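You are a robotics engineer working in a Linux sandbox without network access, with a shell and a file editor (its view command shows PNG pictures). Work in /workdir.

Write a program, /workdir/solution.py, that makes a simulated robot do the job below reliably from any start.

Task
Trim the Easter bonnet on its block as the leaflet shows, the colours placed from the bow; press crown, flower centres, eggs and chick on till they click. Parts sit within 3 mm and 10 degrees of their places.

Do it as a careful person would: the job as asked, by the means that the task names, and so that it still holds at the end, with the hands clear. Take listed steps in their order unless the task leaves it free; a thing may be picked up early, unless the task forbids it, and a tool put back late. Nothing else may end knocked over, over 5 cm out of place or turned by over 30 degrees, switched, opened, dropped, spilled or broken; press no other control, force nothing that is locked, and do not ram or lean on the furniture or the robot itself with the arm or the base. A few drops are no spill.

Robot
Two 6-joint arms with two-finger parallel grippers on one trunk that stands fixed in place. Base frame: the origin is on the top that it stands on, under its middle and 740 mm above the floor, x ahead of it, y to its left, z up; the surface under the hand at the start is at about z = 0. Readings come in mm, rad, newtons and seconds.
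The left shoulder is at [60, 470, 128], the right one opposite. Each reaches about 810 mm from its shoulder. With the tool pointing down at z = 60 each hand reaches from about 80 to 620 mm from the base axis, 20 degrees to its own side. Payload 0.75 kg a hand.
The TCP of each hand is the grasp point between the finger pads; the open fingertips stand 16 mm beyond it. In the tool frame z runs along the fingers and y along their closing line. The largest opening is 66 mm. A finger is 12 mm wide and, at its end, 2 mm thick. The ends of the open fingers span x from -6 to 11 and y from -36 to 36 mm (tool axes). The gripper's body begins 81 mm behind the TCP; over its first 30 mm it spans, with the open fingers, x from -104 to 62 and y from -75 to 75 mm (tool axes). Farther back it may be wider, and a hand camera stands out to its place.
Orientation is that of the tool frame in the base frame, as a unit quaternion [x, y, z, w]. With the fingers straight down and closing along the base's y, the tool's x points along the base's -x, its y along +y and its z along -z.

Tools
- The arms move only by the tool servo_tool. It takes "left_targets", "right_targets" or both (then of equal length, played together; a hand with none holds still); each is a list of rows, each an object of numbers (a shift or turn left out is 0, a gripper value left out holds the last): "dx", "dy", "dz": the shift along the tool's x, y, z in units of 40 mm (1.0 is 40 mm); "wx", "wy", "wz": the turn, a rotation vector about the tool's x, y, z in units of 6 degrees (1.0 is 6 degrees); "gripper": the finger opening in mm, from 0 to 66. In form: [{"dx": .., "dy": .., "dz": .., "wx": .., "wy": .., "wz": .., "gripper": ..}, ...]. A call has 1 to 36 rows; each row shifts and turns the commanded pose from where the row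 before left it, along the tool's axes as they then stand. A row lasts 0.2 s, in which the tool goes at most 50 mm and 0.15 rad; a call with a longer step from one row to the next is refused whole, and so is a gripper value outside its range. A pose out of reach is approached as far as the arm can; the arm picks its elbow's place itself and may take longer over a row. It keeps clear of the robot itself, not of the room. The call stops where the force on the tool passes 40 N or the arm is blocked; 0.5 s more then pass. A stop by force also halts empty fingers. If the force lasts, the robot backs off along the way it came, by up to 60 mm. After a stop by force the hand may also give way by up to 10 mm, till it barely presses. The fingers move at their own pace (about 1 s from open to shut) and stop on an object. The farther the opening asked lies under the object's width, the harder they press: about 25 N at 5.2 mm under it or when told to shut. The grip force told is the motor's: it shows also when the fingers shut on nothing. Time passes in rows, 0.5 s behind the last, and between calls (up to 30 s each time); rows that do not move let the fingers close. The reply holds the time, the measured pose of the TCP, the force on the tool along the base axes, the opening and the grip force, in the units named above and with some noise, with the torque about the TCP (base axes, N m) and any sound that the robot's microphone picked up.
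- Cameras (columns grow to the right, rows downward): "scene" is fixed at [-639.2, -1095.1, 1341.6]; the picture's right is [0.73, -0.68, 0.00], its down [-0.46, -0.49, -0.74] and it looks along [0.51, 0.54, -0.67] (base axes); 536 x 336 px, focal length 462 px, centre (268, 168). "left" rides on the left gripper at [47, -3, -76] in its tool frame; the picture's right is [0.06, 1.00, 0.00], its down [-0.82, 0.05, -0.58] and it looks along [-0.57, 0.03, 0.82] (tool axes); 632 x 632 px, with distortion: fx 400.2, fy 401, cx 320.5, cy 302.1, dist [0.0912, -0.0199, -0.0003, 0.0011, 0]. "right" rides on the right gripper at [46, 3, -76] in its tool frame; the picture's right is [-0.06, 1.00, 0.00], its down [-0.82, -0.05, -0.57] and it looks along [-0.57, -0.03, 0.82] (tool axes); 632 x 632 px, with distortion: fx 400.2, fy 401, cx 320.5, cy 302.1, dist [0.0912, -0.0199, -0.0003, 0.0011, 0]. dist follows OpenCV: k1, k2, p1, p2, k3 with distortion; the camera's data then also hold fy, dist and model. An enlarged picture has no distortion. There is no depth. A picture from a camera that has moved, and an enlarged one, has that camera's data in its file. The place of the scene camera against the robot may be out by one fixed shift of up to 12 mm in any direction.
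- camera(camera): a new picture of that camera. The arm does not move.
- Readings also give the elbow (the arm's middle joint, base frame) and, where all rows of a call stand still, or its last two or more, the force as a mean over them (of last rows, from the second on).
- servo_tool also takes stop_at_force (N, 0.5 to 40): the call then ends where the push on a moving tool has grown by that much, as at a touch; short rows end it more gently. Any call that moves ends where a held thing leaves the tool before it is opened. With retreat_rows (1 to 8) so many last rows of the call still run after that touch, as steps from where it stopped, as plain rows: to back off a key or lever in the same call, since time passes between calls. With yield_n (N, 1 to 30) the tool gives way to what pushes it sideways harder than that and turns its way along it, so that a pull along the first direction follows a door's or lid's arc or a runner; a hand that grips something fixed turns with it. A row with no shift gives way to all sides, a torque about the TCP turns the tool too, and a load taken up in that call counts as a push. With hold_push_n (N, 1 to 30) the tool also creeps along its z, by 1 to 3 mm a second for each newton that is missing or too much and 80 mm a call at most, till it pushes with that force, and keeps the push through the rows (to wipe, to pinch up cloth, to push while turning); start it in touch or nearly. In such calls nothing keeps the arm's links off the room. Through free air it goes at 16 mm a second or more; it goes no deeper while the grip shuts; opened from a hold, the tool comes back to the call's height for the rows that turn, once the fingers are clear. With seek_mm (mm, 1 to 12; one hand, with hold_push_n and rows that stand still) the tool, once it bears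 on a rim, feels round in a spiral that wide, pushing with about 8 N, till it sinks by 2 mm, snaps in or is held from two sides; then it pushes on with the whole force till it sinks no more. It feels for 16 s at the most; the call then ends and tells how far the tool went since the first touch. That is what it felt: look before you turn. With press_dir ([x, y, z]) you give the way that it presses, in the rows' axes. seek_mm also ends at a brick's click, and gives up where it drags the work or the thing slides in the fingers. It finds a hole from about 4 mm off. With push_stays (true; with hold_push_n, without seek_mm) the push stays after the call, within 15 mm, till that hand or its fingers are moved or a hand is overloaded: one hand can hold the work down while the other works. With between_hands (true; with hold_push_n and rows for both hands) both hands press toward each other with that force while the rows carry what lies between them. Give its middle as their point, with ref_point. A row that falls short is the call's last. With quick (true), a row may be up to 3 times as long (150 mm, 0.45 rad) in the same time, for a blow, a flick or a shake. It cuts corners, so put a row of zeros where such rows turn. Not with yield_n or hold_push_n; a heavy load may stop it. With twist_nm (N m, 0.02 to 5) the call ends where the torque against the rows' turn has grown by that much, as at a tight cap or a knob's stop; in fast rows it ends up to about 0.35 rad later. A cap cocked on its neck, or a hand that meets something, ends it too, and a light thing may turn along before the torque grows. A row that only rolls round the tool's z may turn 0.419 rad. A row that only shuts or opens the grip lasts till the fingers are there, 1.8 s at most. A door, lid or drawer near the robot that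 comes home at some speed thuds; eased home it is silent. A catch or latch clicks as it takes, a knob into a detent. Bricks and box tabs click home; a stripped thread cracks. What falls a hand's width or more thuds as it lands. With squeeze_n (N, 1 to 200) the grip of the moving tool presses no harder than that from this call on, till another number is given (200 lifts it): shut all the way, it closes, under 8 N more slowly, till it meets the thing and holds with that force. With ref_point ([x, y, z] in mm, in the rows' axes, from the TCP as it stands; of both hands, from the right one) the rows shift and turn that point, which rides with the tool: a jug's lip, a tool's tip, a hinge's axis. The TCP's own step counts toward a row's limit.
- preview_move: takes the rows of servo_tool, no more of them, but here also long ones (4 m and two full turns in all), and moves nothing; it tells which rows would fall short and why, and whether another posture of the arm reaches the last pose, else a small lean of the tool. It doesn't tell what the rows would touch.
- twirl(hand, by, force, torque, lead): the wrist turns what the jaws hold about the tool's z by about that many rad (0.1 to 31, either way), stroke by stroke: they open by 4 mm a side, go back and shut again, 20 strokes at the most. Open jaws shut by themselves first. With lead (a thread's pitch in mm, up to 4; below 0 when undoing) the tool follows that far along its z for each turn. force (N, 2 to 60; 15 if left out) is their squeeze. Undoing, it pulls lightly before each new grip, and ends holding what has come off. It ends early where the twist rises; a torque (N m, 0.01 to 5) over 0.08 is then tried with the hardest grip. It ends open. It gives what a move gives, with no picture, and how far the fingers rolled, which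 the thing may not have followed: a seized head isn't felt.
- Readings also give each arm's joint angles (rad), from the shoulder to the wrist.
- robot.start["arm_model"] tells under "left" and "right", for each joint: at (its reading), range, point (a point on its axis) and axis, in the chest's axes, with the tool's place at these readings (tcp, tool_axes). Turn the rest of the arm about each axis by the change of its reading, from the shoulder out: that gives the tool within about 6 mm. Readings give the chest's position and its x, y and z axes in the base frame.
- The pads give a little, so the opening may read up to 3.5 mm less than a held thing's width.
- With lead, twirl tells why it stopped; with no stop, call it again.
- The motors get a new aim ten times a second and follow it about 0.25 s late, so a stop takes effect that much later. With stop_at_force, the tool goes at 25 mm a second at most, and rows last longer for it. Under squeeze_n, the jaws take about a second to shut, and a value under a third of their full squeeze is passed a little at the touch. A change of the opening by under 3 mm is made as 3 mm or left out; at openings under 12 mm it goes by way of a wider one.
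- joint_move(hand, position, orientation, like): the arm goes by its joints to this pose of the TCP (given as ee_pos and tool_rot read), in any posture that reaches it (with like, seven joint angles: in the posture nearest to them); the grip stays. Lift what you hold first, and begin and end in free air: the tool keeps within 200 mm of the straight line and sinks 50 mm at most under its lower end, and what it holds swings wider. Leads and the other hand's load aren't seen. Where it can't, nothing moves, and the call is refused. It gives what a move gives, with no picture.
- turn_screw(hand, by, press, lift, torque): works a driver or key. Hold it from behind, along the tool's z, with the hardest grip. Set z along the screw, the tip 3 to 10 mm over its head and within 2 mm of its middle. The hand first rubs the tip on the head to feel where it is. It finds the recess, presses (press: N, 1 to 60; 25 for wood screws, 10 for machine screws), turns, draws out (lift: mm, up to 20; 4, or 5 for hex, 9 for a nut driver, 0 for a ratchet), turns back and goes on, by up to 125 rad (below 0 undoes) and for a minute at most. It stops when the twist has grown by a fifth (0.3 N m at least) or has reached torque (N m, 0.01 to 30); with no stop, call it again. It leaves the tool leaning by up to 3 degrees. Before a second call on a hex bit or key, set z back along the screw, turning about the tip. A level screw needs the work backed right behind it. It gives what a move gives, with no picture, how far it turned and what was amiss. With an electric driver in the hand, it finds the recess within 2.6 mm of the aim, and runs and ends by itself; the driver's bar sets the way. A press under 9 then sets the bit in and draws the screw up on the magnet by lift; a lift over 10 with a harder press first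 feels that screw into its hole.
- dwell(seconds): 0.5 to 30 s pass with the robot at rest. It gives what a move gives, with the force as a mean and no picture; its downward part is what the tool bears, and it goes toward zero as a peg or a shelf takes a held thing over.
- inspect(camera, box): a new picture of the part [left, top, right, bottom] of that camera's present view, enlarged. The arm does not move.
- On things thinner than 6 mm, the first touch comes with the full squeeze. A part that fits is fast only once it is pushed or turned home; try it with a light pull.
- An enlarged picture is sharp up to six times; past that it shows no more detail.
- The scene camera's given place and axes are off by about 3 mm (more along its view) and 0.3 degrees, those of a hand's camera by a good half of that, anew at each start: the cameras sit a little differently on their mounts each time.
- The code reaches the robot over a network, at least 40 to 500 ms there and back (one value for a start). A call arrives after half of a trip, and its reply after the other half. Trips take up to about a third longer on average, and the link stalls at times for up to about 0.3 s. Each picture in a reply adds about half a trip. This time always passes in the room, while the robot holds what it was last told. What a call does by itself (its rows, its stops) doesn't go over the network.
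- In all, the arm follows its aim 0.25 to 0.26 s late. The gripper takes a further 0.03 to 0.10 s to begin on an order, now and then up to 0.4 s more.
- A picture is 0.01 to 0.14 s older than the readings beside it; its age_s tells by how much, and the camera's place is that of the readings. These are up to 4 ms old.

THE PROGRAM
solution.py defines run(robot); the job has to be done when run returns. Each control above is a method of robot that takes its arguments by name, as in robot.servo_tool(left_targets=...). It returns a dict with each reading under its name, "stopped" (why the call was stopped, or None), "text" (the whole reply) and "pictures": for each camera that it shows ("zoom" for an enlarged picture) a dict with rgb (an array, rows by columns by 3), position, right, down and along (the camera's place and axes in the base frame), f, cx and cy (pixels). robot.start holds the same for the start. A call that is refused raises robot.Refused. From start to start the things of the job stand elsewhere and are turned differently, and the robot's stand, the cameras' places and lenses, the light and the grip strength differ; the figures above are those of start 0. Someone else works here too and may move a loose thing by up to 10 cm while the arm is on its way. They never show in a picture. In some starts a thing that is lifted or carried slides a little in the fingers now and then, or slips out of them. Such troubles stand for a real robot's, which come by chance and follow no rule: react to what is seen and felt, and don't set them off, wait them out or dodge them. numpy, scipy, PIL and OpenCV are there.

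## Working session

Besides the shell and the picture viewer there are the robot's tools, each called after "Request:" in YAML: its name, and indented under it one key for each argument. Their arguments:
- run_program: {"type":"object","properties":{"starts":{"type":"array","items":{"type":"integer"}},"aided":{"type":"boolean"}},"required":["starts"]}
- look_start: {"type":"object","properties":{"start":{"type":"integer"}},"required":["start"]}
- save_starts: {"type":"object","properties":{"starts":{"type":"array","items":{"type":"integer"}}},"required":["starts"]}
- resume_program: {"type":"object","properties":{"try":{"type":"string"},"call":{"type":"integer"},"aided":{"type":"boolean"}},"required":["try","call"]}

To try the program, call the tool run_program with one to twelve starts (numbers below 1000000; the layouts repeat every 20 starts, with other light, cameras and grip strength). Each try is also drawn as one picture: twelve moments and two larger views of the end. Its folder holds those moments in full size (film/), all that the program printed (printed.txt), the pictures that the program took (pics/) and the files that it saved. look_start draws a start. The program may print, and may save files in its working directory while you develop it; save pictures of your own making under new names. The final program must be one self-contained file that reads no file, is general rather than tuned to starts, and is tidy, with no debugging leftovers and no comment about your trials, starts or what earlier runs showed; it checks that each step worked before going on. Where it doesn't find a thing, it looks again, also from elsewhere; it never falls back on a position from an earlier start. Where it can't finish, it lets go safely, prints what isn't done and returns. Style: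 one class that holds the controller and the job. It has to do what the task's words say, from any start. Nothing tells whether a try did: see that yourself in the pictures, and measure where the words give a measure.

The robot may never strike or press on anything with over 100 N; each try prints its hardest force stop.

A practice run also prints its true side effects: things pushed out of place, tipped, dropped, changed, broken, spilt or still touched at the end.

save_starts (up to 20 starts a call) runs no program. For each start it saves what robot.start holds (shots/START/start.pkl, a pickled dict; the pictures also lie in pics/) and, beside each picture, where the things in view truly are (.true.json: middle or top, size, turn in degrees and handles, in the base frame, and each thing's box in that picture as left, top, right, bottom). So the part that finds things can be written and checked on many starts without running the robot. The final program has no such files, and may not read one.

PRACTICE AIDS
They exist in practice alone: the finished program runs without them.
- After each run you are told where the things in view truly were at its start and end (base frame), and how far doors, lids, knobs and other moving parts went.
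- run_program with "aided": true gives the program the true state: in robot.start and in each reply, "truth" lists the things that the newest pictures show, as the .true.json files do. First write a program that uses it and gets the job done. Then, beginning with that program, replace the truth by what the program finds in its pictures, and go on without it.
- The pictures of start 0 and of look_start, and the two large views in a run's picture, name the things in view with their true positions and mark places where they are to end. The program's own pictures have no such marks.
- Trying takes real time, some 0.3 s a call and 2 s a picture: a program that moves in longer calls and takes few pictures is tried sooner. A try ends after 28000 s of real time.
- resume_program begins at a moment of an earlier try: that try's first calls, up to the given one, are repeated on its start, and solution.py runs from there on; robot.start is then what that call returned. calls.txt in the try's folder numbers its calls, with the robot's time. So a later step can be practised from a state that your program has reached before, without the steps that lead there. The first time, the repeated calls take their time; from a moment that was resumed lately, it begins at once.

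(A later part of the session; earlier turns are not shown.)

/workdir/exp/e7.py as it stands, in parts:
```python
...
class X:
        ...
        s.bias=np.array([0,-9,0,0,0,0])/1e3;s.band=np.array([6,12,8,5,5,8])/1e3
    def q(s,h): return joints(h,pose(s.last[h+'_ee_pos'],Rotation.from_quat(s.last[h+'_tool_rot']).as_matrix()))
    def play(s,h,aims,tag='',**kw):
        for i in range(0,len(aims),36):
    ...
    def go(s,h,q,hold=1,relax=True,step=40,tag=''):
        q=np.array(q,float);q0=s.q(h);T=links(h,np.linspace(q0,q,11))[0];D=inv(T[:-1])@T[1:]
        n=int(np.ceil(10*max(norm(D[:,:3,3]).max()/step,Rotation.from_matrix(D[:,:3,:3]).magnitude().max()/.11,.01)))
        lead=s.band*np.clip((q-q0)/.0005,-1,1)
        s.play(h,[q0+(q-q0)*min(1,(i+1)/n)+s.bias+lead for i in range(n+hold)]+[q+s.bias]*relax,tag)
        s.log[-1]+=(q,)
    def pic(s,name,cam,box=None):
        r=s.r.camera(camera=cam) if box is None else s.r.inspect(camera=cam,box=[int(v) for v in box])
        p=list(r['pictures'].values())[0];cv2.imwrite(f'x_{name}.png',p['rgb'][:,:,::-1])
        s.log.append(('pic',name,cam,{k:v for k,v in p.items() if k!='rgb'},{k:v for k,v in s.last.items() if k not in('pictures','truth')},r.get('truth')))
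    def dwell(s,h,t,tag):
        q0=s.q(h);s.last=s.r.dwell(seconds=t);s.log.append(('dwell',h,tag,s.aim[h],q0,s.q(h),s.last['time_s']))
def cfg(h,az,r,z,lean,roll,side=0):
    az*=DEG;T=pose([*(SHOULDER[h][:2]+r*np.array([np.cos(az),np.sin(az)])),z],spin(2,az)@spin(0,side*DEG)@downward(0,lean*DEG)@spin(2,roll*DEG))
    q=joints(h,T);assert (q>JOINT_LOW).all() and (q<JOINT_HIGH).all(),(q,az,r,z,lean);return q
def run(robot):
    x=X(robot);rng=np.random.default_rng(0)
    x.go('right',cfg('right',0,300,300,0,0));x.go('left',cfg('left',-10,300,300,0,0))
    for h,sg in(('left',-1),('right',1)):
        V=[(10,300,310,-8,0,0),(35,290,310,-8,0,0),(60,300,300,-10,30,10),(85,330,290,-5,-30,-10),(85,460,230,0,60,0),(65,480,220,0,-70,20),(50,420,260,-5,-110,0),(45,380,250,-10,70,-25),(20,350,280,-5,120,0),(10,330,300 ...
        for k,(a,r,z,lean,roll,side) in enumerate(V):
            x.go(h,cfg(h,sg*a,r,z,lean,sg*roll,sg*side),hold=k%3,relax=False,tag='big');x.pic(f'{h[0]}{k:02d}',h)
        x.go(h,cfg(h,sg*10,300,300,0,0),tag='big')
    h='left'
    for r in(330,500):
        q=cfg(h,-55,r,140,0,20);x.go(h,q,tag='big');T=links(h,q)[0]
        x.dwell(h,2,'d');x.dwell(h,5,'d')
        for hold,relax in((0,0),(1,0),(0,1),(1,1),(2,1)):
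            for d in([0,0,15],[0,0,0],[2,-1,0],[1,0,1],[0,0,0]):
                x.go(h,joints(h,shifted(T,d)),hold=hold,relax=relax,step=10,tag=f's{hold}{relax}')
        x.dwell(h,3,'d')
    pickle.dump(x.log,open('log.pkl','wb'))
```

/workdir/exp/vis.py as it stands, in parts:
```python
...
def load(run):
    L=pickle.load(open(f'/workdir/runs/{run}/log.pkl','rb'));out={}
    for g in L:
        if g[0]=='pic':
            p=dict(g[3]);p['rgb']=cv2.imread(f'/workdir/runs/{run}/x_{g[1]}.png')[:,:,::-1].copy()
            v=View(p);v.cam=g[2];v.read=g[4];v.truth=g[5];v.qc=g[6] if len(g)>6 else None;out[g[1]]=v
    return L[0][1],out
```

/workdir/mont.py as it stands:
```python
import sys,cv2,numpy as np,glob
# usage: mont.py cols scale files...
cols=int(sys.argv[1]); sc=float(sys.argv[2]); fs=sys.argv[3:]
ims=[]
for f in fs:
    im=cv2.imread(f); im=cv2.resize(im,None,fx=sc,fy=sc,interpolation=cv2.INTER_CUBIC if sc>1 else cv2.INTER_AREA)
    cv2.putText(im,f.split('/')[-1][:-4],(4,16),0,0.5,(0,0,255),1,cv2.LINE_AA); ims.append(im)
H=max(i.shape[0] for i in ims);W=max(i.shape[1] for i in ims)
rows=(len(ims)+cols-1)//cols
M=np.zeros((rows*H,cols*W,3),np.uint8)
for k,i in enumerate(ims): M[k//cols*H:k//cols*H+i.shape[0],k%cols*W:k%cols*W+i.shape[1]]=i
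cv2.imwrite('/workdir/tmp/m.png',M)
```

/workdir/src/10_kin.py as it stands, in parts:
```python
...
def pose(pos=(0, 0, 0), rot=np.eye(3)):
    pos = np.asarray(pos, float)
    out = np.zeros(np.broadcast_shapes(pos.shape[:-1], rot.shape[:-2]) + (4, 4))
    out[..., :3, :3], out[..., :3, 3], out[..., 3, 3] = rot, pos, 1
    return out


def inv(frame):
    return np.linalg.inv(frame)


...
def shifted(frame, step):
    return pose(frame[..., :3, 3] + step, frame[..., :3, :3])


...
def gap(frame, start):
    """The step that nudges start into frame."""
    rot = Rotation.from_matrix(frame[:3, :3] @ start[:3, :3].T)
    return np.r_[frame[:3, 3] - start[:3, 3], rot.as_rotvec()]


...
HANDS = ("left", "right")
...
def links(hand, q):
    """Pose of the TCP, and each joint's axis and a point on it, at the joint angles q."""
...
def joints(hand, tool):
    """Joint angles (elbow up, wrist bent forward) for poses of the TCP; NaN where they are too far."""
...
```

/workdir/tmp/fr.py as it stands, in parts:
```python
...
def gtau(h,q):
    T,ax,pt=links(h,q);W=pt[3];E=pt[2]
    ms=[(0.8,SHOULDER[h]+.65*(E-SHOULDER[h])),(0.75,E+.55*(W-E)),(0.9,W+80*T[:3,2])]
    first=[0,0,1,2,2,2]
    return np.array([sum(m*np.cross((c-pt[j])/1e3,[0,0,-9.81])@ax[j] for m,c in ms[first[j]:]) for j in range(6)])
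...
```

View /workdir/tmp/m.png

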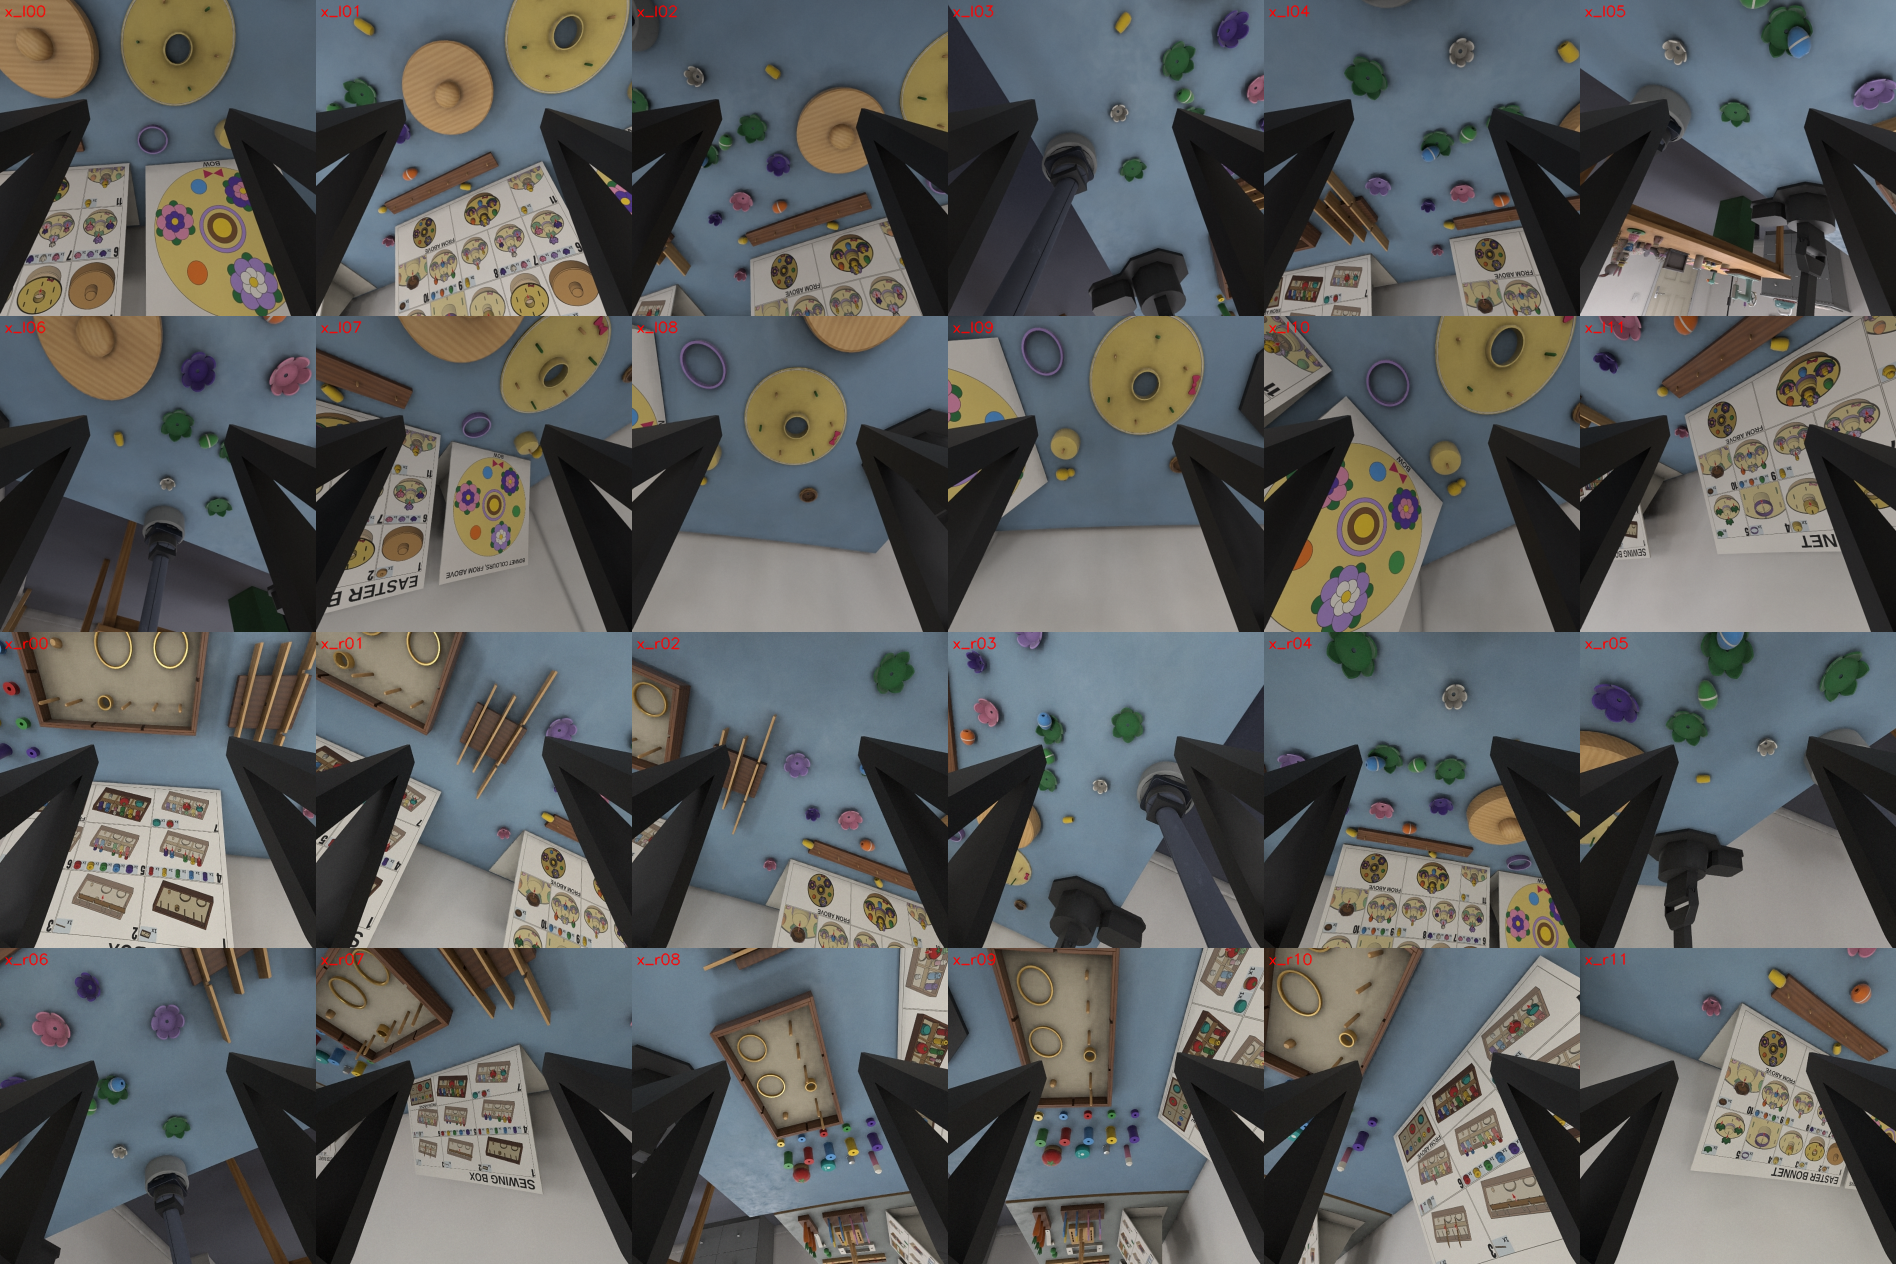

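```bash
cd /workdir; cat > tmp/rd.py <<'E'
import sys,pickle
exec(open('/workdir/src/10_kin.py').read());np.set_printoptions(precision=2,suppress=True,linewidth=200)
SG={'left':np.array([-1,1,1,-1,1,-1.]),'right':np.ones(6)}
for s in (0,4):
  L=pickle.load(open(f'runs/010_start{s}/log.pkl','rb'))
  for h in HANDS:
    D=[];C=[]
    for g in L:
      if g[0]=='pic' and g[2]==h:
        r=g[4];T=pose(r[h+'_ee_pos'],Rotation.from_quat(r[h+'_tool_rot']).as_matrix());qj=np.array(r[h+'_joint angles'])[[0,1,3,4,5,6]]*SG[h]
        p=g[3];u,_,vt=np.linalg.svd(np.array([p['right'],p['down'],p['along']]).T);Cm=pose(p['position'],u@vt)
        Tj=links(h,qj)[0];D.append(np.r_[(joints(h,T)-qj)*1e3,(T-Tj)[:3,3]])
        M=inv(Tj)@Cm;M2=inv(T)@Cm;C.append(np.r_[M[:3,3],Rotation.from_matrix(M[:3,:3]).as_rotvec()*1e3,M2[:3,3],Rotation.from_matrix(M2[:3,:3]).as_rotvec()*1e3])
    print(s,h,np.mean(D,0),np.std(D,0));print('   mount',np.mean(C,0)[:6],np.std(C,0))
print(r['text']);print({k:v for k,v in p.items()})
E
python tmp/rd.py; grep -h -m3 -i "preview\|joint_move" runs/*/printed.txt runs/*/calls.txt | head
```

```text
0 left [-0.08  0.34 -0.79  0.19  0.49 -1.48  0.01  0.01  0.1 ] [0.77 0.66 1.02 1.29 1.17 0.82 0.2  0.16 0.38]
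   mount [  46.49   -2.77  -75.16 -490.78 -461.61 1459.  ] [0.35 0.25 0.39 1.34 1.5  0.6  0.33 0.24 0.19 1.4  1.31 0.78]
0 right [ 0.02  0.34 -0.89 -0.53  0.05  0.67  0.17  0.03  0.15] [0.67 1.01 1.03 1.09 1.44 0.7  0.18 0.26 0.25]
   mount [  46.11    3.01  -76.26 -469.86 -498.73 1575.84] [0.5  0.5  0.27 0.73 0.87 0.95 0.38 0.41 0.24 0.79 0.99 0.97]
4 left [-0.21  0.26 -0.37  0.27 -0.14 -0.48  0.07 -0.08  0.02] [0.75 1.24 1.02 1.18 1.55 1.06 0.24 0.26 0.25]
   mount [  46.24   -2.93  -75.16 -490.96 -461.94 1460.77] [0.58 0.42 0.32 1.82 1.85 1.27 0.55 0.39 0.23 1.34 2.14 0.93]
4 right [ 0.23  0.36 -0.65 -0.21  0.33  0.51  0.06  0.08  0.09] [0.7  0.67 1.28 1.28 0.84 0.78 0.2  0.12 0.28]
   mount [  46.58    2.65  -76.12 -469.43 -497.93 1576.1 ] [0.44 0.48 0.23 1.56 2.   2.   0.52 0.5  0.21 1.47 2.32 2.08]
time_s: 90.0
left_ee_pos: [354.1, 423.0, 300.9]
left_tool_rot: [0.085, 0.996, -0.01, 0.005]
left_force: [-0.5, -0.7, -1.1]
left_mean force: [-0.72, 0.17, -0.26]
left_ft_torque: [-0.03, -0.02, 0.01]
left_grip_width: 66.1
left_finger_force: 0.1
left_joint angles: [0.145, -0.185, 0.0, 1.532, 0.019, 1.784, -0.023]
left_elbow: [63.2, 470.1, 434.2]
right_ee_pos: [411.5, -172.8, 259.8]
right_tool_rot: [-0.337, 0.916, 0.071, 0.204]
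right_force: [5.7, 4.3, 3.2]
right_mean force: [6.65, 5.28, 2.94]
right_ft_torque: [-0.01, 0.12, -0.04]
right_grip_width: 66.1
right_finger_force: 0.0
right_joint angles: [0.705, 0.056, 0.0, 1.459, -0.007, 1.19, 0.0]
right_elbow: [117.9, -420.9, 424.3]
right joints allow a turn about the tool's z of: [2.967, -2.967]
chest position: [0.2, 0.1, 128.1]
chest axes: [[1.0, 0.0, 0.0], [0.0, 1.0, 0.0], [0.0, 0.0, 1.0]]
{'position': array([ 352.5, -219.2,  309.2]), 'right': array([-0.6 ,  0.8 ,  0.02]), 'down': array([0.41, 0.29, 0.87]), 'along': array([ 0.69,  0.53, -0.5 ]), 'f': 400.2, 'cx': 320.5, 'cy': 302.1, 'fy': 401.0, 'dist': array([ 0.09, -0.02, -0.  ,  0.  ,  0.  ]), 'model': 'radial', 'age_s': 0.052}
1 0.1 s preview_move
```

```bash
cd /workdir; python - <<'E'
s=open('exp/e7.py').read();open('exp/x.py','w').write(s[:s.index('def run(robot)')].replace("    def q(s,h): return joints(h,pose(s.last[h+'_ee_pos'],Rotation.from_quat(s.last[h+'_tool_rot']).as_matrix()))\n","    def q(s,h): return np.array(s.last[h+'_joint angles'])[[0,1,3,4,5,6]]*([-1,1,1,-1,1,-1] if h=='left' else 1)\n"))
E
cat > exp/e8.py <<'E'
def run(robot):
    x=X(robot);rng=np.random.default_rng(0);x.bias*=0;x.band*=0
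    x.go('left',cfg('left',-10,300,300,0,0));h='right'
    def jm(q):
        T=links(h,q)[0];q0=x.q(h);x.last=robot.joint_move(hand=h,position=list(T[:3,3]),orientation=list(Rotation.from_matrix(T[:3,:3]).as_quat()),like=list(np.insert(q,2,0)));x.aim[h]=q
        x.log.append(('go',h,'jm',np.array([q]),q0,x.q(h),x.last['time_s'],None,None,q));print('jm',(q-x.q(h))*1e3,x.last['time_s'])
    jm(cfg(h,30,350,250,0,0));print(x.last['text'][-300:])
    print(robot.preview_move(right_targets=[dict(dx=0.)])['text'])
    print(robot.preview_move(right_targets=[dict(dx=0.1),dict(dz=-20)])['text'])
    p=x.pic('a',h);print(repr(x.log[-1][3]['right'].tolist()),x.log[-1][3]['position'].tolist())
    for k in range(30):
        while 1:
            try: q=cfg(h,rng.uniform(40,70),rng.uniform(280,470),rng.uniform(130,250),rng.uniform(-25,35),rng.uniform(-90,90),rng.uniform(-25,25));break
            except AssertionError: pass
        x.go(h,q,hold=2,relax=False,tag='big')
        if k%10==0:
            for t in(.5,1,3,10): x.dwell(h,t,'d')
    q=cfg(h,55,400,140,0,20);x.go(h,q,tag='big')
    for k in range(50):
        x.play(h,[q+np.array([15,20,20,15,15,15])/1e3*np.clip(np.sin(k/50*4*np.pi)*1.2,-1,1)],tag='loop')
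    for k in range(30):
        x.play(h,[q+rng.uniform(-1,1,6)*.02],tag='rnd')
    jm(q)
    pickle.dump(x.log,open('log.pkl','wb'))
E
cat src/10_kin.py exp/x.py exp/e8.py > solution.py
```

```text
(no output)
```

Request:
run_program:
  starts: [7,8]

```text
start 7: the program ran to its end; ended at 246 s after 129 calls; force stops 0; side effects: none; picture: runs/011_start7/film.png
truly, at the start (base frame, mm): wooden hat block middle [314.0, 230.0, 34.0], turned -83.0 degrees; bonnet brim middle [323.0, 438.0, 13.0], turned -90.0 degrees; lilac hatband middle [470.0, 384.0, 7.0], turned -81.0 degrees; yarn nest middle [480.0, 549.0, 7.0], turned 39.0 degrees; felt leaf ring middle [114.0, 221.0, 6.0], turned 14.0 degrees; large pink flower middle [264.0, 3.0, 9.0], turned 0.0 degrees; small purple flower middle [483.0, -136.0, 9.0], turned 30.0 degrees; felt leaf ring middle [391.0, -82.0, 6.0], turned 10.0 degrees; large lilac flower middle [260.0, -109.0, 9.0], turned -164.0 degrees; small white flower middle [173.0, 325.0, 9.0], turned -93.0 degrees; felt leaf ring middle [169.0, -37.0, 6.0], turned -67.0 degrees; large purple flower middle [341.0, 54.0, 9.0], turned -53.0 degrees; small pink flower middle [137.0, 62.0, 9.0], turned -26.0 degrees; bonnet crown middle [473.0, 292.0, 26.0], turned -62.0 degrees; felt chick middle [245.0, 610.0, 12.0], turned 42.0 degrees; flower centre middle [481.0, 394.0, 11.0], turned -160.0 degrees
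truly, at the end (base frame, mm): wooden hat block middle [314.0, 230.0, 34.0], turned -83.0 degrees; bonnet brim middle [323.0, 438.0, 13.0], turned -90.0 degrees; lilac hatband middle [470.0, 384.0, 7.0], turned -81.0 degrees; yarn nest middle [480.0, 549.0, 7.0], turned 39.0 degrees; felt leaf ring middle [114.0, 221.0, 6.0], turned 14.0 degrees; large pink flower middle [264.0, 3.0, 9.0], turned 0.0 degrees; small purple flower middle [483.0, -136.0, 9.0], turned 30.0 degrees; felt leaf ring middle [391.0, -82.0, 6.0], turned 10.0 degrees; large lilac flower middle [260.0, -109.0, 9.0], turned -164.0 degrees; small white flower middle [173.0, 325.0, 9.0], turned -93.0 degrees; felt leaf ring middle [169.0, -37.0, 6.0], turned -67.0 degrees; large purple flower middle [341.0, 54.0, 9.0], turned -53.0 degrees; small pink flower middle [137.0, 62.0, 9.0], turned -26.0 degrees; bonnet crown middle [473.0, 292.0, 26.0], turned -62.0 degrees; felt chick middle [245.0, 610.0, 12.0], turned 42.0 degrees; flower centre middle [481.0, 394.0, 11.0], turned -160.0 degrees
jm [ -7.4  -20.32  -3.22  -0.     1.13  -3.  ] 4.1
.6, 3.9, 3.0]
right_ft_torque: [-0.06, 0.02, -0.05]
right_grip_width: 65.9
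right_finger_force: 0.1
right_joint angles: [0.531, -0.009, 0.0, 1.536, 0.0, 1.637, 0.003]
right_elbow: [109.0, -441.1, 429.1]
chest position: [0.1, -0.1, 128.0]
chest axes: [[1.0, 0.0, 0.0], [0.0, 1.0, 0.0], [0.0, 0.0, 1.0]]
every row is in reach
right hand would fall short: row 2 (row 2: joint 5 at its end (1 is at the shoulder); short by 657.0 mm and 0.0 rad; no clear posture reaches the last pose from here)
[-0.4516, 0.8922, -0.0015] [323.0, -311.7, 318.3]
jm [  8.93 -17.56 -16.85  -5.     3.     3.07] 246.1

start 8: the program ran to its end; ended at 229 s after 129 calls; force stops 0; side effects: none; picture: runs/011_start8/film.png
truly, at the start (base frame, mm): wooden hat block middle [312.0, 245.0, 34.0], turned -91.0 degrees; bonnet brim middle [330.0, 454.0, 13.0], turned -93.0 degrees; lilac hatband middle [491.0, 397.0, 7.0], turned -178.0 degrees; yarn nest middle [250.0, 622.0, 7.0], turned 163.0 degrees; felt leaf ring middle [242.0, 95.0, 6.0], turned -102.0 degrees; large pink flower middle [378.0, -7.0, 9.0], turned -124.0 degrees; small purple flower middle [397.0, -88.0, 9.0], turned 156.0 degrees; felt leaf ring middle [250.0, -21.0, 6.0], turned -93.0 degrees; large lilac flower middle [304.0, -163.0, 9.0], turned -173.0 degrees; small white flower middle [119.0, 51.0, 9.0], turned -133.0 degrees; felt leaf ring middle [109.0, -83.0, 6.0], turned 54.0 degrees; large purple flower middle [329.0, 109.0, 9.0], turned 92.0 degrees; small pink flower middle [576.0, -123.0, 9.0], turned 71.0 degrees; bonnet crown middle [486.0, 554.0, 26.0], turned 75.0 degrees; felt chick middle [501.0, 630.0, 12.0], turned -90.0 degrees; flower centre middle [522.0, 154.0, 8.0], turned -47.0 degrees
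truly, at the end (base frame, mm): wooden hat block middle [312.0, 245.0, 34.0], turned -91.0 degrees; bonnet brim middle [330.0, 454.0, 13.0], turned -93.0 degrees; lilac hatband middle [491.0, 397.0, 7.0], turned -178.0 degrees; felt leaf ring middle [242.0, 95.0, 6.0], turned -102.0 degrees; large pink flower middle [378.0, -7.0, 9.0], turned -124.0 degrees; small purple flower middle [397.0, -88.0, 9.0], turned 156.0 degrees; felt leaf ring middle [250.0, -21.0, 6.0], turned -93.0 degrees; large lilac flower middle [304.0, -163.0, 9.0], turned -173.0 degrees; small white flower middle [119.0, 51.0, 9.0], turned -133.0 degrees; felt leaf ring middle [109.0, -83.0, 6.0], turned 54.0 degrees; large purple flower middle [329.0, 109.0, 9.0], turned 92.0 degrees; small pink flower middle [576.0, -123.0, 9.0], turned 71.0 degrees; flower centre middle [522.0, 154.0, 8.0], turned -47.0 degrees; blue felt egg middle [258.0, -36.0, 16.0], turned 116.0 degrees; flower centre middle [168.0, 179.0, 8.0], turned 131.0 degrees; orange felt egg middle [425.0, 66.0, 12.0], turned 88.0 degrees
jm [ -3.4  -24.32   0.78   2.    -3.87 -10.  ] 4.0
, 3.2, 3.3]
right_ft_torque: [-0.09, 0.06, -0.03]
right_grip_width: 66.0
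right_finger_force: 0.1
right_joint angles: [0.527, -0.005, 0.0, 1.532, -0.002, 1.642, 0.01]
right_elbow: [109.9, -440.9, 428.0]
chest position: [-0.1, 0.1, 127.9]
chest axes: [[1.0, 0.0, 0.0], [0.0, 1.0, 0.0], [0.0, 0.0, 1.0]]
every row is in reach
right hand would fall short: row 2 (row 2: joint 5 at its end (1 is at the shoulder); short by 657.0 mm and 0.0 rad; no clear posture reaches the last pose from here)
[-0.4411, 0.8975, -0.0022] [324.7, -312.2, 318.7]
jm [  6.93 -20.56 -19.85  -5.     4.     3.07] 228.8
```

```bash
cd /workdir; cat > tmp/fr2.py <<'E'
exec(open('/workdir/tmp/fr.py').read().split('for s in range')[0])
for s in (7,8):
    L=pickle.load(open(f'runs/011_start{s}/log.pkl','rb'));h='right'
    G=[g for g in L if g[0]=='go' and g[1]==h and g[2]=='big']
    D=np.array([(g[5]-g[4],g[3][-1]-g[5],gtau(h,g[5])) for g in G])
    for j in range(6):
        ok=abs(D[:,0,j])>.04;sg=np.sign(D[ok,0,j]);g=D[ok,2,j];e=D[ok,1,j]*1e3;out=[]
        for A in(np.c_[sg*0+1,sg],np.c_[g,sg],np.c_[sg*0+1,sg,g,sg*abs(g)]):
            x=np.linalg.lstsq(A,e)[0];out+=[x,round(np.std(A@x-e),2)]
        print(j,*out,g.min().round(2),g.max().round(2))
    for g in L:
        if g[0]=='dwell': print('dwell',(g[3]-g[4])*1e3,'->',(g[3]-g[5])*1e3,g[6])
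    q=G[-1][-1]
    if s==7:
      for g in L:
        if g[0]=='go' and g[2] in('loop','rnd'): print(g[2],((g[3][-1]-q)*1e3).round().astype(int),((g[5]-q)*1e3).round().astype(int),((g[3][-1]-g[5])*1e3).round().astype(int))
E
python tmp/fr2.py
```

```text
0 [-1.8  5.1] 2.9 [0.  5.2] 2.9 [-1.8  5.1  0.   0. ] 2.9 0.0 0.0
1 [-13.8   7.8] 4.74 [-2.5  9.6] 3.53 [-0.9  4.6 -2.5  0.9] 3.32 2.96 8.5
2 [-8.3  7. ] 5.31 [-2.2  7.2] 5.44 [-30.9 -11.8   5.9   4.9] 5.02 3.32 4.23
3 [-0.1  4.5] 2.95 [-14.2   2.8] 2.22 [  0.    2.6 -13.6   1.4] 2.21 -0.29 0.31
4 [-3.4  2.1] 4.63 [-16.4   1.1] 3.65 [ -3.3   0.1 -14.3   4.4] 3.6 -0.33 0.36
5 [-1.1  4.6] 3.87 [0.  4.7] 3.87 [-1.1  4.6  0.   0. ] 3.87 -0.0 0.0
dwell [ 4.  -3.1 -3.7  3.3  0.2  8.8] -> [ 4.  -3.1 -4.7  3.3  0.2  8.8] 9.1
dwell [ 4.  -3.1 -4.7  3.3  0.2  8.8] -> [ 4.  -5.1 -4.7  3.3  0.2  8.8] 10.9
dwell [ 4.  -5.1 -4.7  3.3  0.2  8.8] -> [ 4.  -5.1 -6.7  3.3  0.2  8.8] 14.7
dwell [ 4.  -5.1 -6.7  3.3  0.2  8.8] -> [ 3.  -7.1 -8.7  3.3 -1.8  8.8] 25.5
dwell [ -5.5  -3.2 -13.3   6.5  -6.   -3.4] -> [ -5.5  -3.2 -12.3   6.5  -6.   -3.4] 62.0
dwell [ -5.5  -3.2 -12.3   6.5  -6.   -3.4] -> [ -5.5  -5.2 -12.3   6.5  -6.   -3.4] 63.8
dwell [ -5.5  -5.2 -12.3   6.5  -6.   -3.4] -> [ -5.5  -5.2 -10.3   6.5  -4.   -3.4] 67.6
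dwell [ -5.5  -5.2 -10.3   6.5  -4.   -3.4] -> [-3.5 -5.2 -8.3  6.5 -4.  -1.4] 78.4
dwell [ -8.2 -20.   -2.9   1.4  -4.8  -4.8] -> [ -8.2 -20.   -2.9   1.4  -4.8  -4.8] 116.4
dwell [ -8.2 -20.   -2.9   1.4  -4.8  -4.8] -> [ -8.2 -20.   -2.9   1.4  -4.8  -4.8] 118.2
dwell [ -8.2 -20.   -2.9   1.4  -4.8  -4.8] -> [ -8.2 -18.   -4.9   1.4  -4.8  -4.8] 122.0
dwell [ -8.2 -18.   -4.9   1.4  -4.8  -4.8] -> [ -7.2 -17.   -4.9   0.4  -4.8  -2.8] 132.8
loop [0 0 0 0 0 0] [ 9  9 15  2 -1  7] [ -9  -9 -15  -2   1  -7]
loop [4 6 6 4 4 4] [ 9 13 15  2  3  7] [-5 -7 -9  2  1 -2]
loop [ 9 12 12  9  9  9] [ 9 21 15  9 10  7] [ 0 -9 -3  0 -1  2]
loop [12 16 16 12 12 12] [ 9 25 17  9 11  9] [ 3 -8  0  3  1  3]
loop [15 20 20 15 15 15] [14 26 20  9 11 16] [ 1 -6  0  6  4 -1]
loop [15 20 20 15 15 15] [14 26 22  9 11 16] [ 1 -6 -2  6  4 -1]
loop [15 20 20 15 15 15] [16 26 22  9 11 16] [-1 -6 -2  6  4 -1]
loop [15 20 20 15 15 15] [16 28 22  9 11 16] [-1 -8 -2  6  4 -1]
loop [15 20 20 15 15 15] [16 28 22  9 11 18] [-1 -8 -2  6  4 -3]
loop [14 18 18 14 14 14] [16 28 24  9 13 18] [-2 -9 -5  5  1 -4]
loop [11 14 14 11 11 11] [16 30 24  9 10 18] [ -5 -15 -10   2   1  -7]
loop [7 9 9 7 7 7] [14 30 24  9 10 16] [ -7 -21 -15  -2  -3  -9]
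loop [2 3 3 2 2 2] [10 30 17  3  8 12] [ -8 -27 -14  -1  -6 -10]
loop [-2 -3 -3 -2 -2 -2] [ 7 28  8  0  4  9] [ -9 -31 -11  -2  -6 -11]
loop [-7 -9 -9 -7 -7 -7] [-2 19  5 -3 -3  0] [ -5 -27 -14  -4  -4  -7]
loop [-11 -14 -14 -11 -11 -11] [-4 16 -1 -9 -4 -3] [ -7 -30 -13  -2  -7  -8]
loop [-14 -18 -18 -14 -14 -14] [ -5  13  -8 -12  -6  -5] [ -9 -31 -10  -2  -8  -9]
loop [-15 -20 -20 -15 -15 -15] [ -7   9  -9 -14 -13  -7] [ -8 -29 -11  -1  -2  -8]
loop [-15 -20 -20 -15 -15 -15] [ -7   7  -9 -14 -13  -7] [ -8 -27 -11  -1  -2  -8]
loop [-15 -20 -20 -15 -15 -15] [ -7   7  -9 -14 -13  -7] [ -8 -27 -11  -1  -2  -8]
loop [-15 -20 -20 -15 -15 -15] [ -7   7 -11 -14 -13  -7] [ -8 -27  -9  -1  -2  -8]
loop [-15 -20 -20 -15 -15 -15] [ -7   7 -11 -14 -13  -7] [ -8 -27  -9  -1  -2  -8]
loop [-12 -16 -16 -12 -12 -12] [ -7   7 -11 -16  -8  -7] [ -5 -23  -5   4  -4  -5]
loop [ -9 -12 -12  -9  -9  -9] [ -7   7 -11 -12  -4  -7] [ -2 -18   0   3  -5  -2]
loop [-4 -6 -6 -4 -4 -4] [ -7   7  -8 -12  -3  -7] [  2 -13   2   8  -1   3]
loop [0 0 0 0 0 0] [-4  7  1 -3  1 -3] [ 4 -7 -1  3 -1  3]
loop [4 6 6 4 4 4] [-2  9 12  3  1 -2] [ 6 -3 -6  1  3  7]
loop [ 9 12 12  9  9  9] [ 3 19 13  7 15  4] [ 6 -7 -1  2 -6  5]
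loop [12 16 16 12 12 12] [12 25 15  7 15 11] [ 0 -8  2  5 -3  1]
loop [15 20 20 15 15 15] [12 28 17 14 18 12] [ 3 -8  3  1 -3  3]
loop [15 20 20 15 15 15] [12 28 17 14 18 12] [ 3 -8  3  1 -3  3]
loop [15 20 20 15 15 15] [12 28 17 14 18 12] [ 3 -8  3  1 -3  3]
loop [15 20 20 15 15 15] [12 30 19 14 20 12] [  3 -10   1   1  -5   3]
loop [15 20 20 15 15 15] [12 30 19 14 20 12] [  3 -10   1   1  -5   3]
loop [14 18 18 14 14 14] [12 30 19 14 24 12] [  2 -11   0   0 -10   2]
loop [11 14 14 11 11 11] [12 30 19 10 15 14] [ -1 -15  -5   1  -4  -3]
loop [7 9 9 7 7 7] [12 30 19 10 11 14] [ -5 -21 -10  -3  -4  -7]
loop [2 3 3 2 2 2] [12 30 15  5 10 14] [-10 -27 -12  -3  -8 -12]
loop [-2 -3 -3 -2 -2 -2] [ 5 26  8  0  6  7] [ -7 -29 -11  -2  -8  -9]
loop [-7 -9 -9 -7 -7 -7] [ 0 18  5 -3  1  2] [ -7 -26 -14  -4  -8  -9]
loop [-11 -14 -14 -11 -11 -11] [ -2  13  -1 -10  -3   0] [ -9 -27 -13  -1  -8 -11]
loop [-14 -18 -18 -14 -14 -14] [ -5   9  -6 -12  -6  -3] [ -9 -27 -12  -2  -8 -11]
loop [-15 -20 -20 -15 -15 -15] [ -7   9  -9 -17  -6  -5] [ -8 -29 -11   2  -9 -10]
loop [-15 -20 -20 -15 -15 -15] [ -7   9  -9 -17  -8  -7] [ -8 -29 -11   2  -7  -8]
loop [-15 -20 -20 -15 -15 -15] [ -7   9  -9 -17  -8  -7] [ -8 -29 -11   2  -7  -8]
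loop [-15 -20 -20 -15 -15 -15] [ -7   7  -9 -17  -8  -7] [ -8 -27 -11   2  -7  -8]
loop [-15 -20 -20 -15 -15 -15] [ -7   7 -11 -17  -8  -7] [ -8 -27  -9   2  -7  -8]
loop [-12 -16 -16 -12 -12 -12] [ -9   7 -11 -17 -11  -7] [ -3 -23  -5   5  -1  -5]
loop [ -9 -12 -12  -9  -9  -9] [ -7   7 -11 -12  -4  -7] [ -2 -18   0   3  -5  -2]
loop [-4 -6 -6 -4 -4 -4] [ -7   7  -4 -12  -1  -5] [  2 -13  -2   8  -3   1]
rnd [ 14 -10 -14   7   9 -13] [12  7 -2  2 11 -5] [  2 -17 -12   5  -2  -8]
rnd [ -4  16   2   3 -12   1] [ 2 19  1  3 -4 -3] [-6 -2  2  0 -8  4]
rnd [  1 -16  19   3 -20  11] [  2  13  17   3 -11  12] [ -1 -29   2   0  -9  -1]
rnd [ 19   4  -7 -12   7 -12] [16 11 12 -9  6 -3] [  3  -7 -19  -3   1  -9]
rnd [  3   4  18 -17   0  10] [ 14  13  19 -17   6   9] [-11  -8   0   0  -6   1]
rnd [-13  -4 -17   9 -16  -4] [-4 13 -4  5 -6  4] [ -9 -17 -13   4 -10  -8]
rnd [ 15  -1  17  11  17 -15] [12 13 13  5 17 -7] [  3 -14   4   6   0  -8]
rnd [-17 -17  15   5   0 -13] [-12  13  15   7   8 -10] [ -5 -30   0  -2  -8  -3]
rnd [ 7 -7  8 -2  0 12] [ 3 11 15  0  8  7] [  4 -18  -6  -2  -8   5]
rnd [-16   3 -12  12   0  20] [-9 11  1  7  4 19] [ -7  -7 -13   5  -4   1]
rnd [-13  19  12  -1  13   4] [-9 23 15  2 11 12] [-4 -4 -3 -3  2 -8]
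rnd [  6  17 -17  13  -5  -7] [ 2 25 -1 10  1 -2] [  4  -8 -16   3  -6  -5]
rnd [ 20  11  -1  -3  15 -17] [ 14  25  -2   2  18 -10] [  6 -13   2  -5  -3  -6]
rnd [  8  12  12  -7  12 -11] [ 14  25   8  -5  18 -12] [ -6 -13   4  -2  -6   1]
rnd [ -6  -3   2 -15  -4 -20] [  2  21   8 -16  -1 -12] [ -8 -24  -6   1  -3  -8]
rnd [ 10  14 -14   8  13  19] [ 7 21 -2  3 17 14] [  3  -6 -12   5  -4   5]
rnd [14 -3 19 19  0 10] [10 23 12 14 11 16] [  4 -26   7   5 -11  -6]
rnd [17 -1 15  8 -8 11] [14 21 13  9 -3 16] [  2 -22   2  -1  -5  -5]
rnd [  3 -16  -4 -17  -1  -3] [ 12  16   3 -16   6   9] [ -9 -32  -7  -1  -7 -12]
rnd [ -3   3 -15  17   7  13] [ 3 14 -4 16 11 11] [ -6 -10 -11   1  -4   2]
rnd [ 16   3 -18   8   3  13] [12 14 -9  9 11 14] [  4 -10  -9  -1  -8  -1]
rnd [  1  13  20  -6 -13  -4] [ 9 21 12 -2 -3  2] [ -8  -8   8  -4 -10  -6]
rnd [ 10  -2   4 -15   9  -9] [  9  21  13 -14  11   2] [  1 -23  -9  -1  -2 -11]
rnd [-12  15   3  -1  16 -17] [-4 21 13 -5 17 -7] [ -8  -6 -10   4  -1  -9]
rnd [  8  -7 -13   7  -5  -7] [ 5 21 -1  3  3 -7] [  3 -27 -12   4  -8   0]
rnd [ 18 -12   0 -19 -13  15] [ 12  18  -4 -14  -4   7] [  6 -30   5  -5  -9   8]
rnd [ 12   2 -11   2 -20   9] [ 14  18  -4  -2 -13  12] [ -2 -15  -7   4  -7  -3]
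rnd [  9   6   4 -17 -10   3] [ 14  18   3 -17  -6  12] [ -5 -12   2   0  -4  -9]
rnd [ -4  20  17 -14   4   8] [  5  25  17 -17   6  11] [-9 -5  0  3 -2 -3]
rnd [-15  -7   9  16  -6 -10] [-7 21 19 12  3 -5] [ -8 -28 -10   4  -9  -5]
0 [1. 4.] 3.06 [0.  3.9] 3.06 [1. 4. 0. 0.] 3.06 0.0 0.0
1 [-15.4   8.3] 4.93 [-2.8 10.3] 3.56 [-1.5  6.3 -2.6  0.7] 3.42 3.0 8.47
2 [-8.6  7.8] 6.19 [-2.3  8. ] 6.14 [12.5 -7.7 -5.6  4.2] 6.06 3.33 4.22
3 [-1.2  3.5] 3.82 [-8.8  2.2] 3.64 [-1.   1.4 -4.8  9.3] 3.59 -0.29 0.31
4 [-0.2  3.5] 4.38 [-11.6   2.5] 3.82 [-0.2  1.3 -9.7  7.8] 3.74 -0.32 0.36
5 [1.7 6.3] 4.54 [-0.   6.1] 4.54 [ 1.7  6.3  0.  -0. ] 4.54 -0.0 0.0
dwell [  3.  -10.1   9.3   3.3   2.2   1.8] -> [  1.  -10.1   9.3   3.3   2.2   1.8] 8.2
dwell [  1.  -10.1   9.3   3.3   2.2   1.8] -> [  1.  -12.1   7.3   3.3   2.2   1.8] 9.9
dwell [  1.  -12.1   7.3   3.3   2.2   1.8] -> [  1.  -12.1   5.3   1.3   2.2   1.8] 13.6
dwell [  1.  -12.1   5.3   1.3   2.2   1.8] -> [  1.  -14.1   3.3   1.3   0.2  -0.2] 24.2
dwell [ -3.5  -2.2 -19.3   1.5   1.   -5.4] -> [ -3.5  -2.2 -17.3   1.5   1.   -5.4] 59.1
dwell [ -3.5  -2.2 -17.3   1.5   1.   -5.4] -> [ -3.5  -2.2 -17.3   1.5   1.   -3.4] 60.8
dwell [ -3.5  -2.2 -17.3   1.5   1.   -3.4] -> [ -3.5  -2.2 -15.3   1.5   1.   -3.4] 64.5
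dwell [ -3.5  -2.2 -15.3   1.5   1.   -3.4] -> [ -1.5  -3.2 -12.3   1.5   1.   -3.4] 75.2
dwell [ -7.2 -20.   -6.9   1.4   2.2  -9.8] -> [ -7.2 -20.   -6.9   1.4   2.2  -9.8] 111.3
dwell [ -7.2 -20.   -6.9   1.4   2.2  -9.8] -> [ -7.2 -20.   -8.9   1.4   2.2  -9.8] 112.9
dwell [ -7.2 -20.   -8.9   1.4   2.2  -9.8] -> [ -7.2 -18.   -8.9   1.4   2.2  -7.8] 116.8
dwell [ -7.2 -18.   -8.9   1.4   2.2  -7.8] -> [ -5.2 -17.  -11.9   1.4   2.2  -7.8] 127.4
```

```bash
cd /workdir; cat > exp/e9.py <<'E'
def run(robot):
    x=X(robot);rng=np.random.default_rng(0);x.bias*=0;x.band*=0
    x.go('left',cfg('left',-10,300,300,0,0));h='right'
    def jm(q):
        T=links(h,q)[0];q0=x.q(h);x.last=robot.joint_move(hand=h,position=list(T[:3,3]),orientation=list(Rotation.from_matrix(T[:3,:3]).as_quat()),like=list(np.insert(q,2,0)));x.aim[h]=q
    q=cfg(h,55,400,140,0,20);jm(cfg(h,55,400,200,0,20));x.go(h,q);T=links(h,q)[0]
    for a in(.002,.05,.3):
        for k in range(16): x.play(h,[joints(h,shifted(T,[0,0,a*(k%2)]))],tag=f'tiny{a}')
    for k in range(12): x.play(h,[joints(h,shifted(T,[0,0,.3*(i%2)])) for i in range(10)],tag='dither')
    for k in range(12): x.play(h,[joints(h,shifted(T,[0,0,z])) for z in(10,20,20,15,10,5,2,1,.3,.1,0)],tag='ease')
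    for k in range(12): x.play(h,[joints(h,shifted(T,[0,0,z])) for z in(10,20,20,10,0)],tag='hard')
    for k in range(12): x.play(h,[joints(h,shifted(T,[0,0,z])) for z in(10,20,20,10,0)],tag='force',stop_at_force=30)
    for k in range(12):
        x.play(h,[joints(h,shifted(T,[0,0,z])) for z in(10,20)],tag='up');q0=x.q(h);jm(q);x.log.append(('go',h,'jm',np.array([q]),q0,x.q(h),x.last['time_s'],None,None,q))
    pickle.dump(x.log,open('log.pkl','wb'))
E
cat src/10_kin.py exp/x.py exp/e9.py > solution.py
cat > tmp/fr3.py <<'E'
exec(open('/workdir/tmp/fr.py').read().split('for s in range')[0])
L=pickle.load(open(f'runs/{sys.argv[1]}/log.pkl','rb'));h='right';tags=[]
for g in L:
    if g[0]=='go' and g[2] and g[2] not in tags: tags.append(g[2])
for t in tags:
    G=[g for g in L if g[0]=='go' and g[2]==t][1:];E=np.array([g[5]-g[3][-1] for g in G])*1e3
    P=np.array([gap(links(h,g[5])[0],links(h,g[3][-1])[0]) for g in G])*[1,1,1,1e3,1e3,1e3]
    print(t,'mean',E.mean(0),'sd',E.std(0),'cart',P.mean(0),P.std(0),'dt',np.round(np.median(np.diff([g[6] for g in G])),2))
E
```

```text
(no output)
```

Request:
run_program:
  starts: [7]
  aided: true

```text
start 7: the program ran to its end; ended at 205 s after 123 calls; force stops 0; side effects: none; picture: runs/012_start7/film.png
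truly, at the start (base frame, mm): wooden hat block middle [314.0, 230.0, 34.0], turned -83.0 degrees; bonnet brim middle [323.0, 438.0, 13.0], turned -90.0 degrees; lilac hatband middle [470.0, 384.0, 7.0], turned -81.0 degrees; yarn nest middle [480.0, 549.0, 7.0], turned 39.0 degrees; felt leaf ring middle [114.0, 221.0, 6.0], turned 14.0 degrees; large pink flower middle [264.0, 3.0, 9.0], turned 0.0 degrees; small purple flower middle [483.0, -136.0, 9.0], turned 30.0 degrees; felt leaf ring middle [391.0, -82.0, 6.0], turned 10.0 degrees; large lilac flower middle [260.0, -109.0, 9.0], turned -164.0 degrees; small white flower middle [173.0, 325.0, 9.0], turned -93.0 degrees; felt leaf ring middle [169.0, -37.0, 6.0], turned -67.0 degrees; large purple flower middle [341.0, 54.0, 9.0], turned -53.0 degrees; small pink flower middle [137.0, 62.0, 9.0], turned -26.0 degrees; bonnet crown middle [473.0, 292.0, 26.0], turned -62.0 degrees; felt chick middle [245.0, 610.0, 12.0], turned 42.0 degrees; flower centre middle [481.0, 394.0, 11.0], turned -160.0 degrees
truly, at the end (base frame, mm): wooden hat block middle [314.0, 230.0, 34.0], turned -83.0 degrees; bonnet brim middle [323.0, 438.0, 13.0], turned -90.0 degrees; lilac hatband middle [470.0, 384.0, 7.0], turned -81.0 degrees; yarn nest middle [480.0, 549.0, 7.0], turned 39.0 degrees; felt leaf ring middle [114.0, 221.0, 6.0], turned 14.0 degrees; large pink flower middle [264.0, 3.0, 9.0], turned 0.0 degrees; small purple flower middle [483.0, -136.0, 9.0], turned 30.0 degrees; felt leaf ring middle [391.0, -82.0, 6.0], turned 10.0 degrees; large lilac flower middle [260.0, -109.0, 9.0], turned -164.0 degrees; small white flower middle [173.0, 325.0, 9.0], turned -93.0 degrees; felt leaf ring middle [169.0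, -37.0, 6.0], turned -67.0 degrees; large purple flower middle [341.0, 54.0, 9.0], turned -53.0 degrees; small pink flower middle [137.0, 62.0, 9.0], turned -26.0 degrees; bonnet crown middle [473.0, 292.0, 26.0], turned -62.0 degrees; felt chick middle [245.0, 610.0, 12.0], turned 42.0 degrees; flower centre middle [481.0, 394.0, 11.0], turned -160.0 degrees
```

```bash
cd /workdir; python tmp/fr3.py 012_start7
```

```text
tiny0.002 mean [ 1.4  9.9  3.4  0.8 -0.5 -3.1] sd [0.9 0.9 1.5 1.  0.9 0. ] cart [ -1.   -0.2  -4.9 -10.    8.    4.3] [0.3 0.5 0.8 1.8 0.5 0.8] dt 1.0
tiny0.05 mean [ 0.1 11.6  7.3 -0.  -2.7 -2.3] sd [0.  1.  1.  0.  0.8 1. ] cart [ -0.8  -1.1  -6.8 -13.3   9.3   2.3] [0.1 0.1 0.6 1.1 0.7 1. ] dt 1.0
tiny0.3 mean [ 0.1 12.7  9.8 -0.  -3.4 -0.1] sd [0.  0.1 0.8 0.  0.6 0. ] cart [ -1.1  -1.6  -7.9 -15.7  11.    0.1] [0.1 0.2 0.3 0.8 0.6 0. ] dt 1.0
dither mean [ 0.1 12.8 10.7 -0.  -2.3  1. ] sd [0.  0.  0.6 0.  0.8 1. ] cart [ -1.4  -2.   -8.2 -17.4  12.2  -1. ] [0.1 0.2 0.2 0.8 0.6 1. ] dt 2.8
ease mean [ 2.1  8.6  3.7 -0.  -0.1  1.9] sd [0. 0. 2. 0. 1. 0.] cart [ -1.2  -0.3  -4.5 -10.    6.9   0.1] [0.2 0.3 0.6 1.2 0.8 0. ] dt 3.0
hard mean [ 2.1  7.7  3.9 -0.   1.   1.9] sd [0.  1.  2.  0.  1.5 0. ] cart [ -1.4  -0.5  -4.2 -10.3   7.1   0.1] [0.2 0.3 0.7 1.3 0.9 0. ] dt 1.8
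force mean [ 0.6  6.6  1.4 -0.   2.3  1.9] sd [0.9 0.  2.7 0.  1.5 0. ] cart [-0.6 -0.5 -3.  -8.4  5.9 -1.3] [0.4 0.4 0.8 1.3 0.9 0.9] dt 2.6
up mean [ 0.1 20.7 20.1 -0.  -4.   2.1] sd [0.  0.3 2.4 0.  1.5 0.6] cart [ -2.3  -3.2 -14.1 -30.2  21.1  -2. ] [0.2 0.3 0.7 1.1 0.7 0.6] dt 2.3
jm mean [ 1.3  6.6  1.2 -0.   2.3  1.9] sd [1.  0.  1.1 0.  1.  0. ] cart [-0.9 -0.3 -3.  -8.2  5.7 -0.6] [0.3 0.4 0.3 0.9 0.7 1. ] dt 2.3
```

```bash
cd /workdir; cat > tmp/col.py <<'E'
import pickle,numpy as np,cv2,collections
np.set_printoptions(precision=2,suppress=True,linewidth=200)
W=np.full((900,1200,3),255,np.uint8);tabs=[]
def P(uv): return (int(600+uv[0]*330),int(330-uv[1]*330))
S=collections.defaultdict(list)
for s in range(10):
    L=pickle.load(open(f'runs/010_start{s}/log.pkl','rb'));tt=collections.defaultdict(list)
    for g in L:
        if g[0]!='pic': continue
        im=cv2.GaussianBlur(cv2.imread(f'runs/010_start{s}/x_{g[1]}.png')[:,:,::-1].astype(np.float32),(0,0),.8);F=np.log(im+6)
        C=np.dstack([F[...,0]-F[...,1],F[...,2]-F[...,1],F[...,1]])
        top=C[:200].reshape(-1,3);top=top[top[:,2]>np.log(45)];d=top[:,1]-top[:,0];m=np.median(top[(d>np.percentile(d,75)-.08)&(d<np.percentile(d,75)+.08)],0);tt[g[2]].append(m)
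        for t in g[5] or []:
            b=t.get('box')
            if b is None: print(t);raise SystemExit
            l,tp,r,bt=b
            if bt>200 or tp<2 or l<2 or r>630: continue
            cx,cy=(l+r)//2,(tp+bt)//2;w=max(1,min(r-l,bt-tp)//5)
            if 'band' in t['name']: px=C[tp:bt,l:r].reshape(-1,3);px=px[px[:,0]>np.percentile(px[:,0],88)]
            elif 'brim' in t['name']: w*=2;px=C[cy-w:cy+w,cx-w:cx+w].reshape(-1,3)
            else: px=C[cy-w:cy+w,cx-w:cx+w].reshape(-1,3)
            S[t['name']].append((s,g[2],np.median(px,0),m,px[np.random.randint(len(px),size=6)]))
    print(s,*[(h,np.median(v,0),np.std(v,0)) for h,v in tt.items()])
for n,v in S.items():
    a=np.array([x[2]-x[3] for x in v]);raw=np.array([x[2] for x in v]);print(f'{n:22s}',len(v),'rel',np.median(a,0),np.percentile(a,10,0),np.percentile(a,90,0),' raw',np.percentile(raw,10,0)[:2],np.percentile(raw,90,0)[:2])
E
python tmp/col.py
```

```text
{'name': 'wooden hat block', 'centre': [253.0, -26.0, 34.0], 'size': [156.0, 156.0, 67.0], 'yaw': -89.0, 'tilt': 0, 'foot_top_z': [0.0, 67.0]}
```

```bash
cd /workdir; python mont.py 5 0.6 runs/010_start{0,1,2,3,4,5,6,7,8,9}/x_r04.png runs/010_start{0,1,2,3,4}/x_l01.png
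```

```text
(no output)
```

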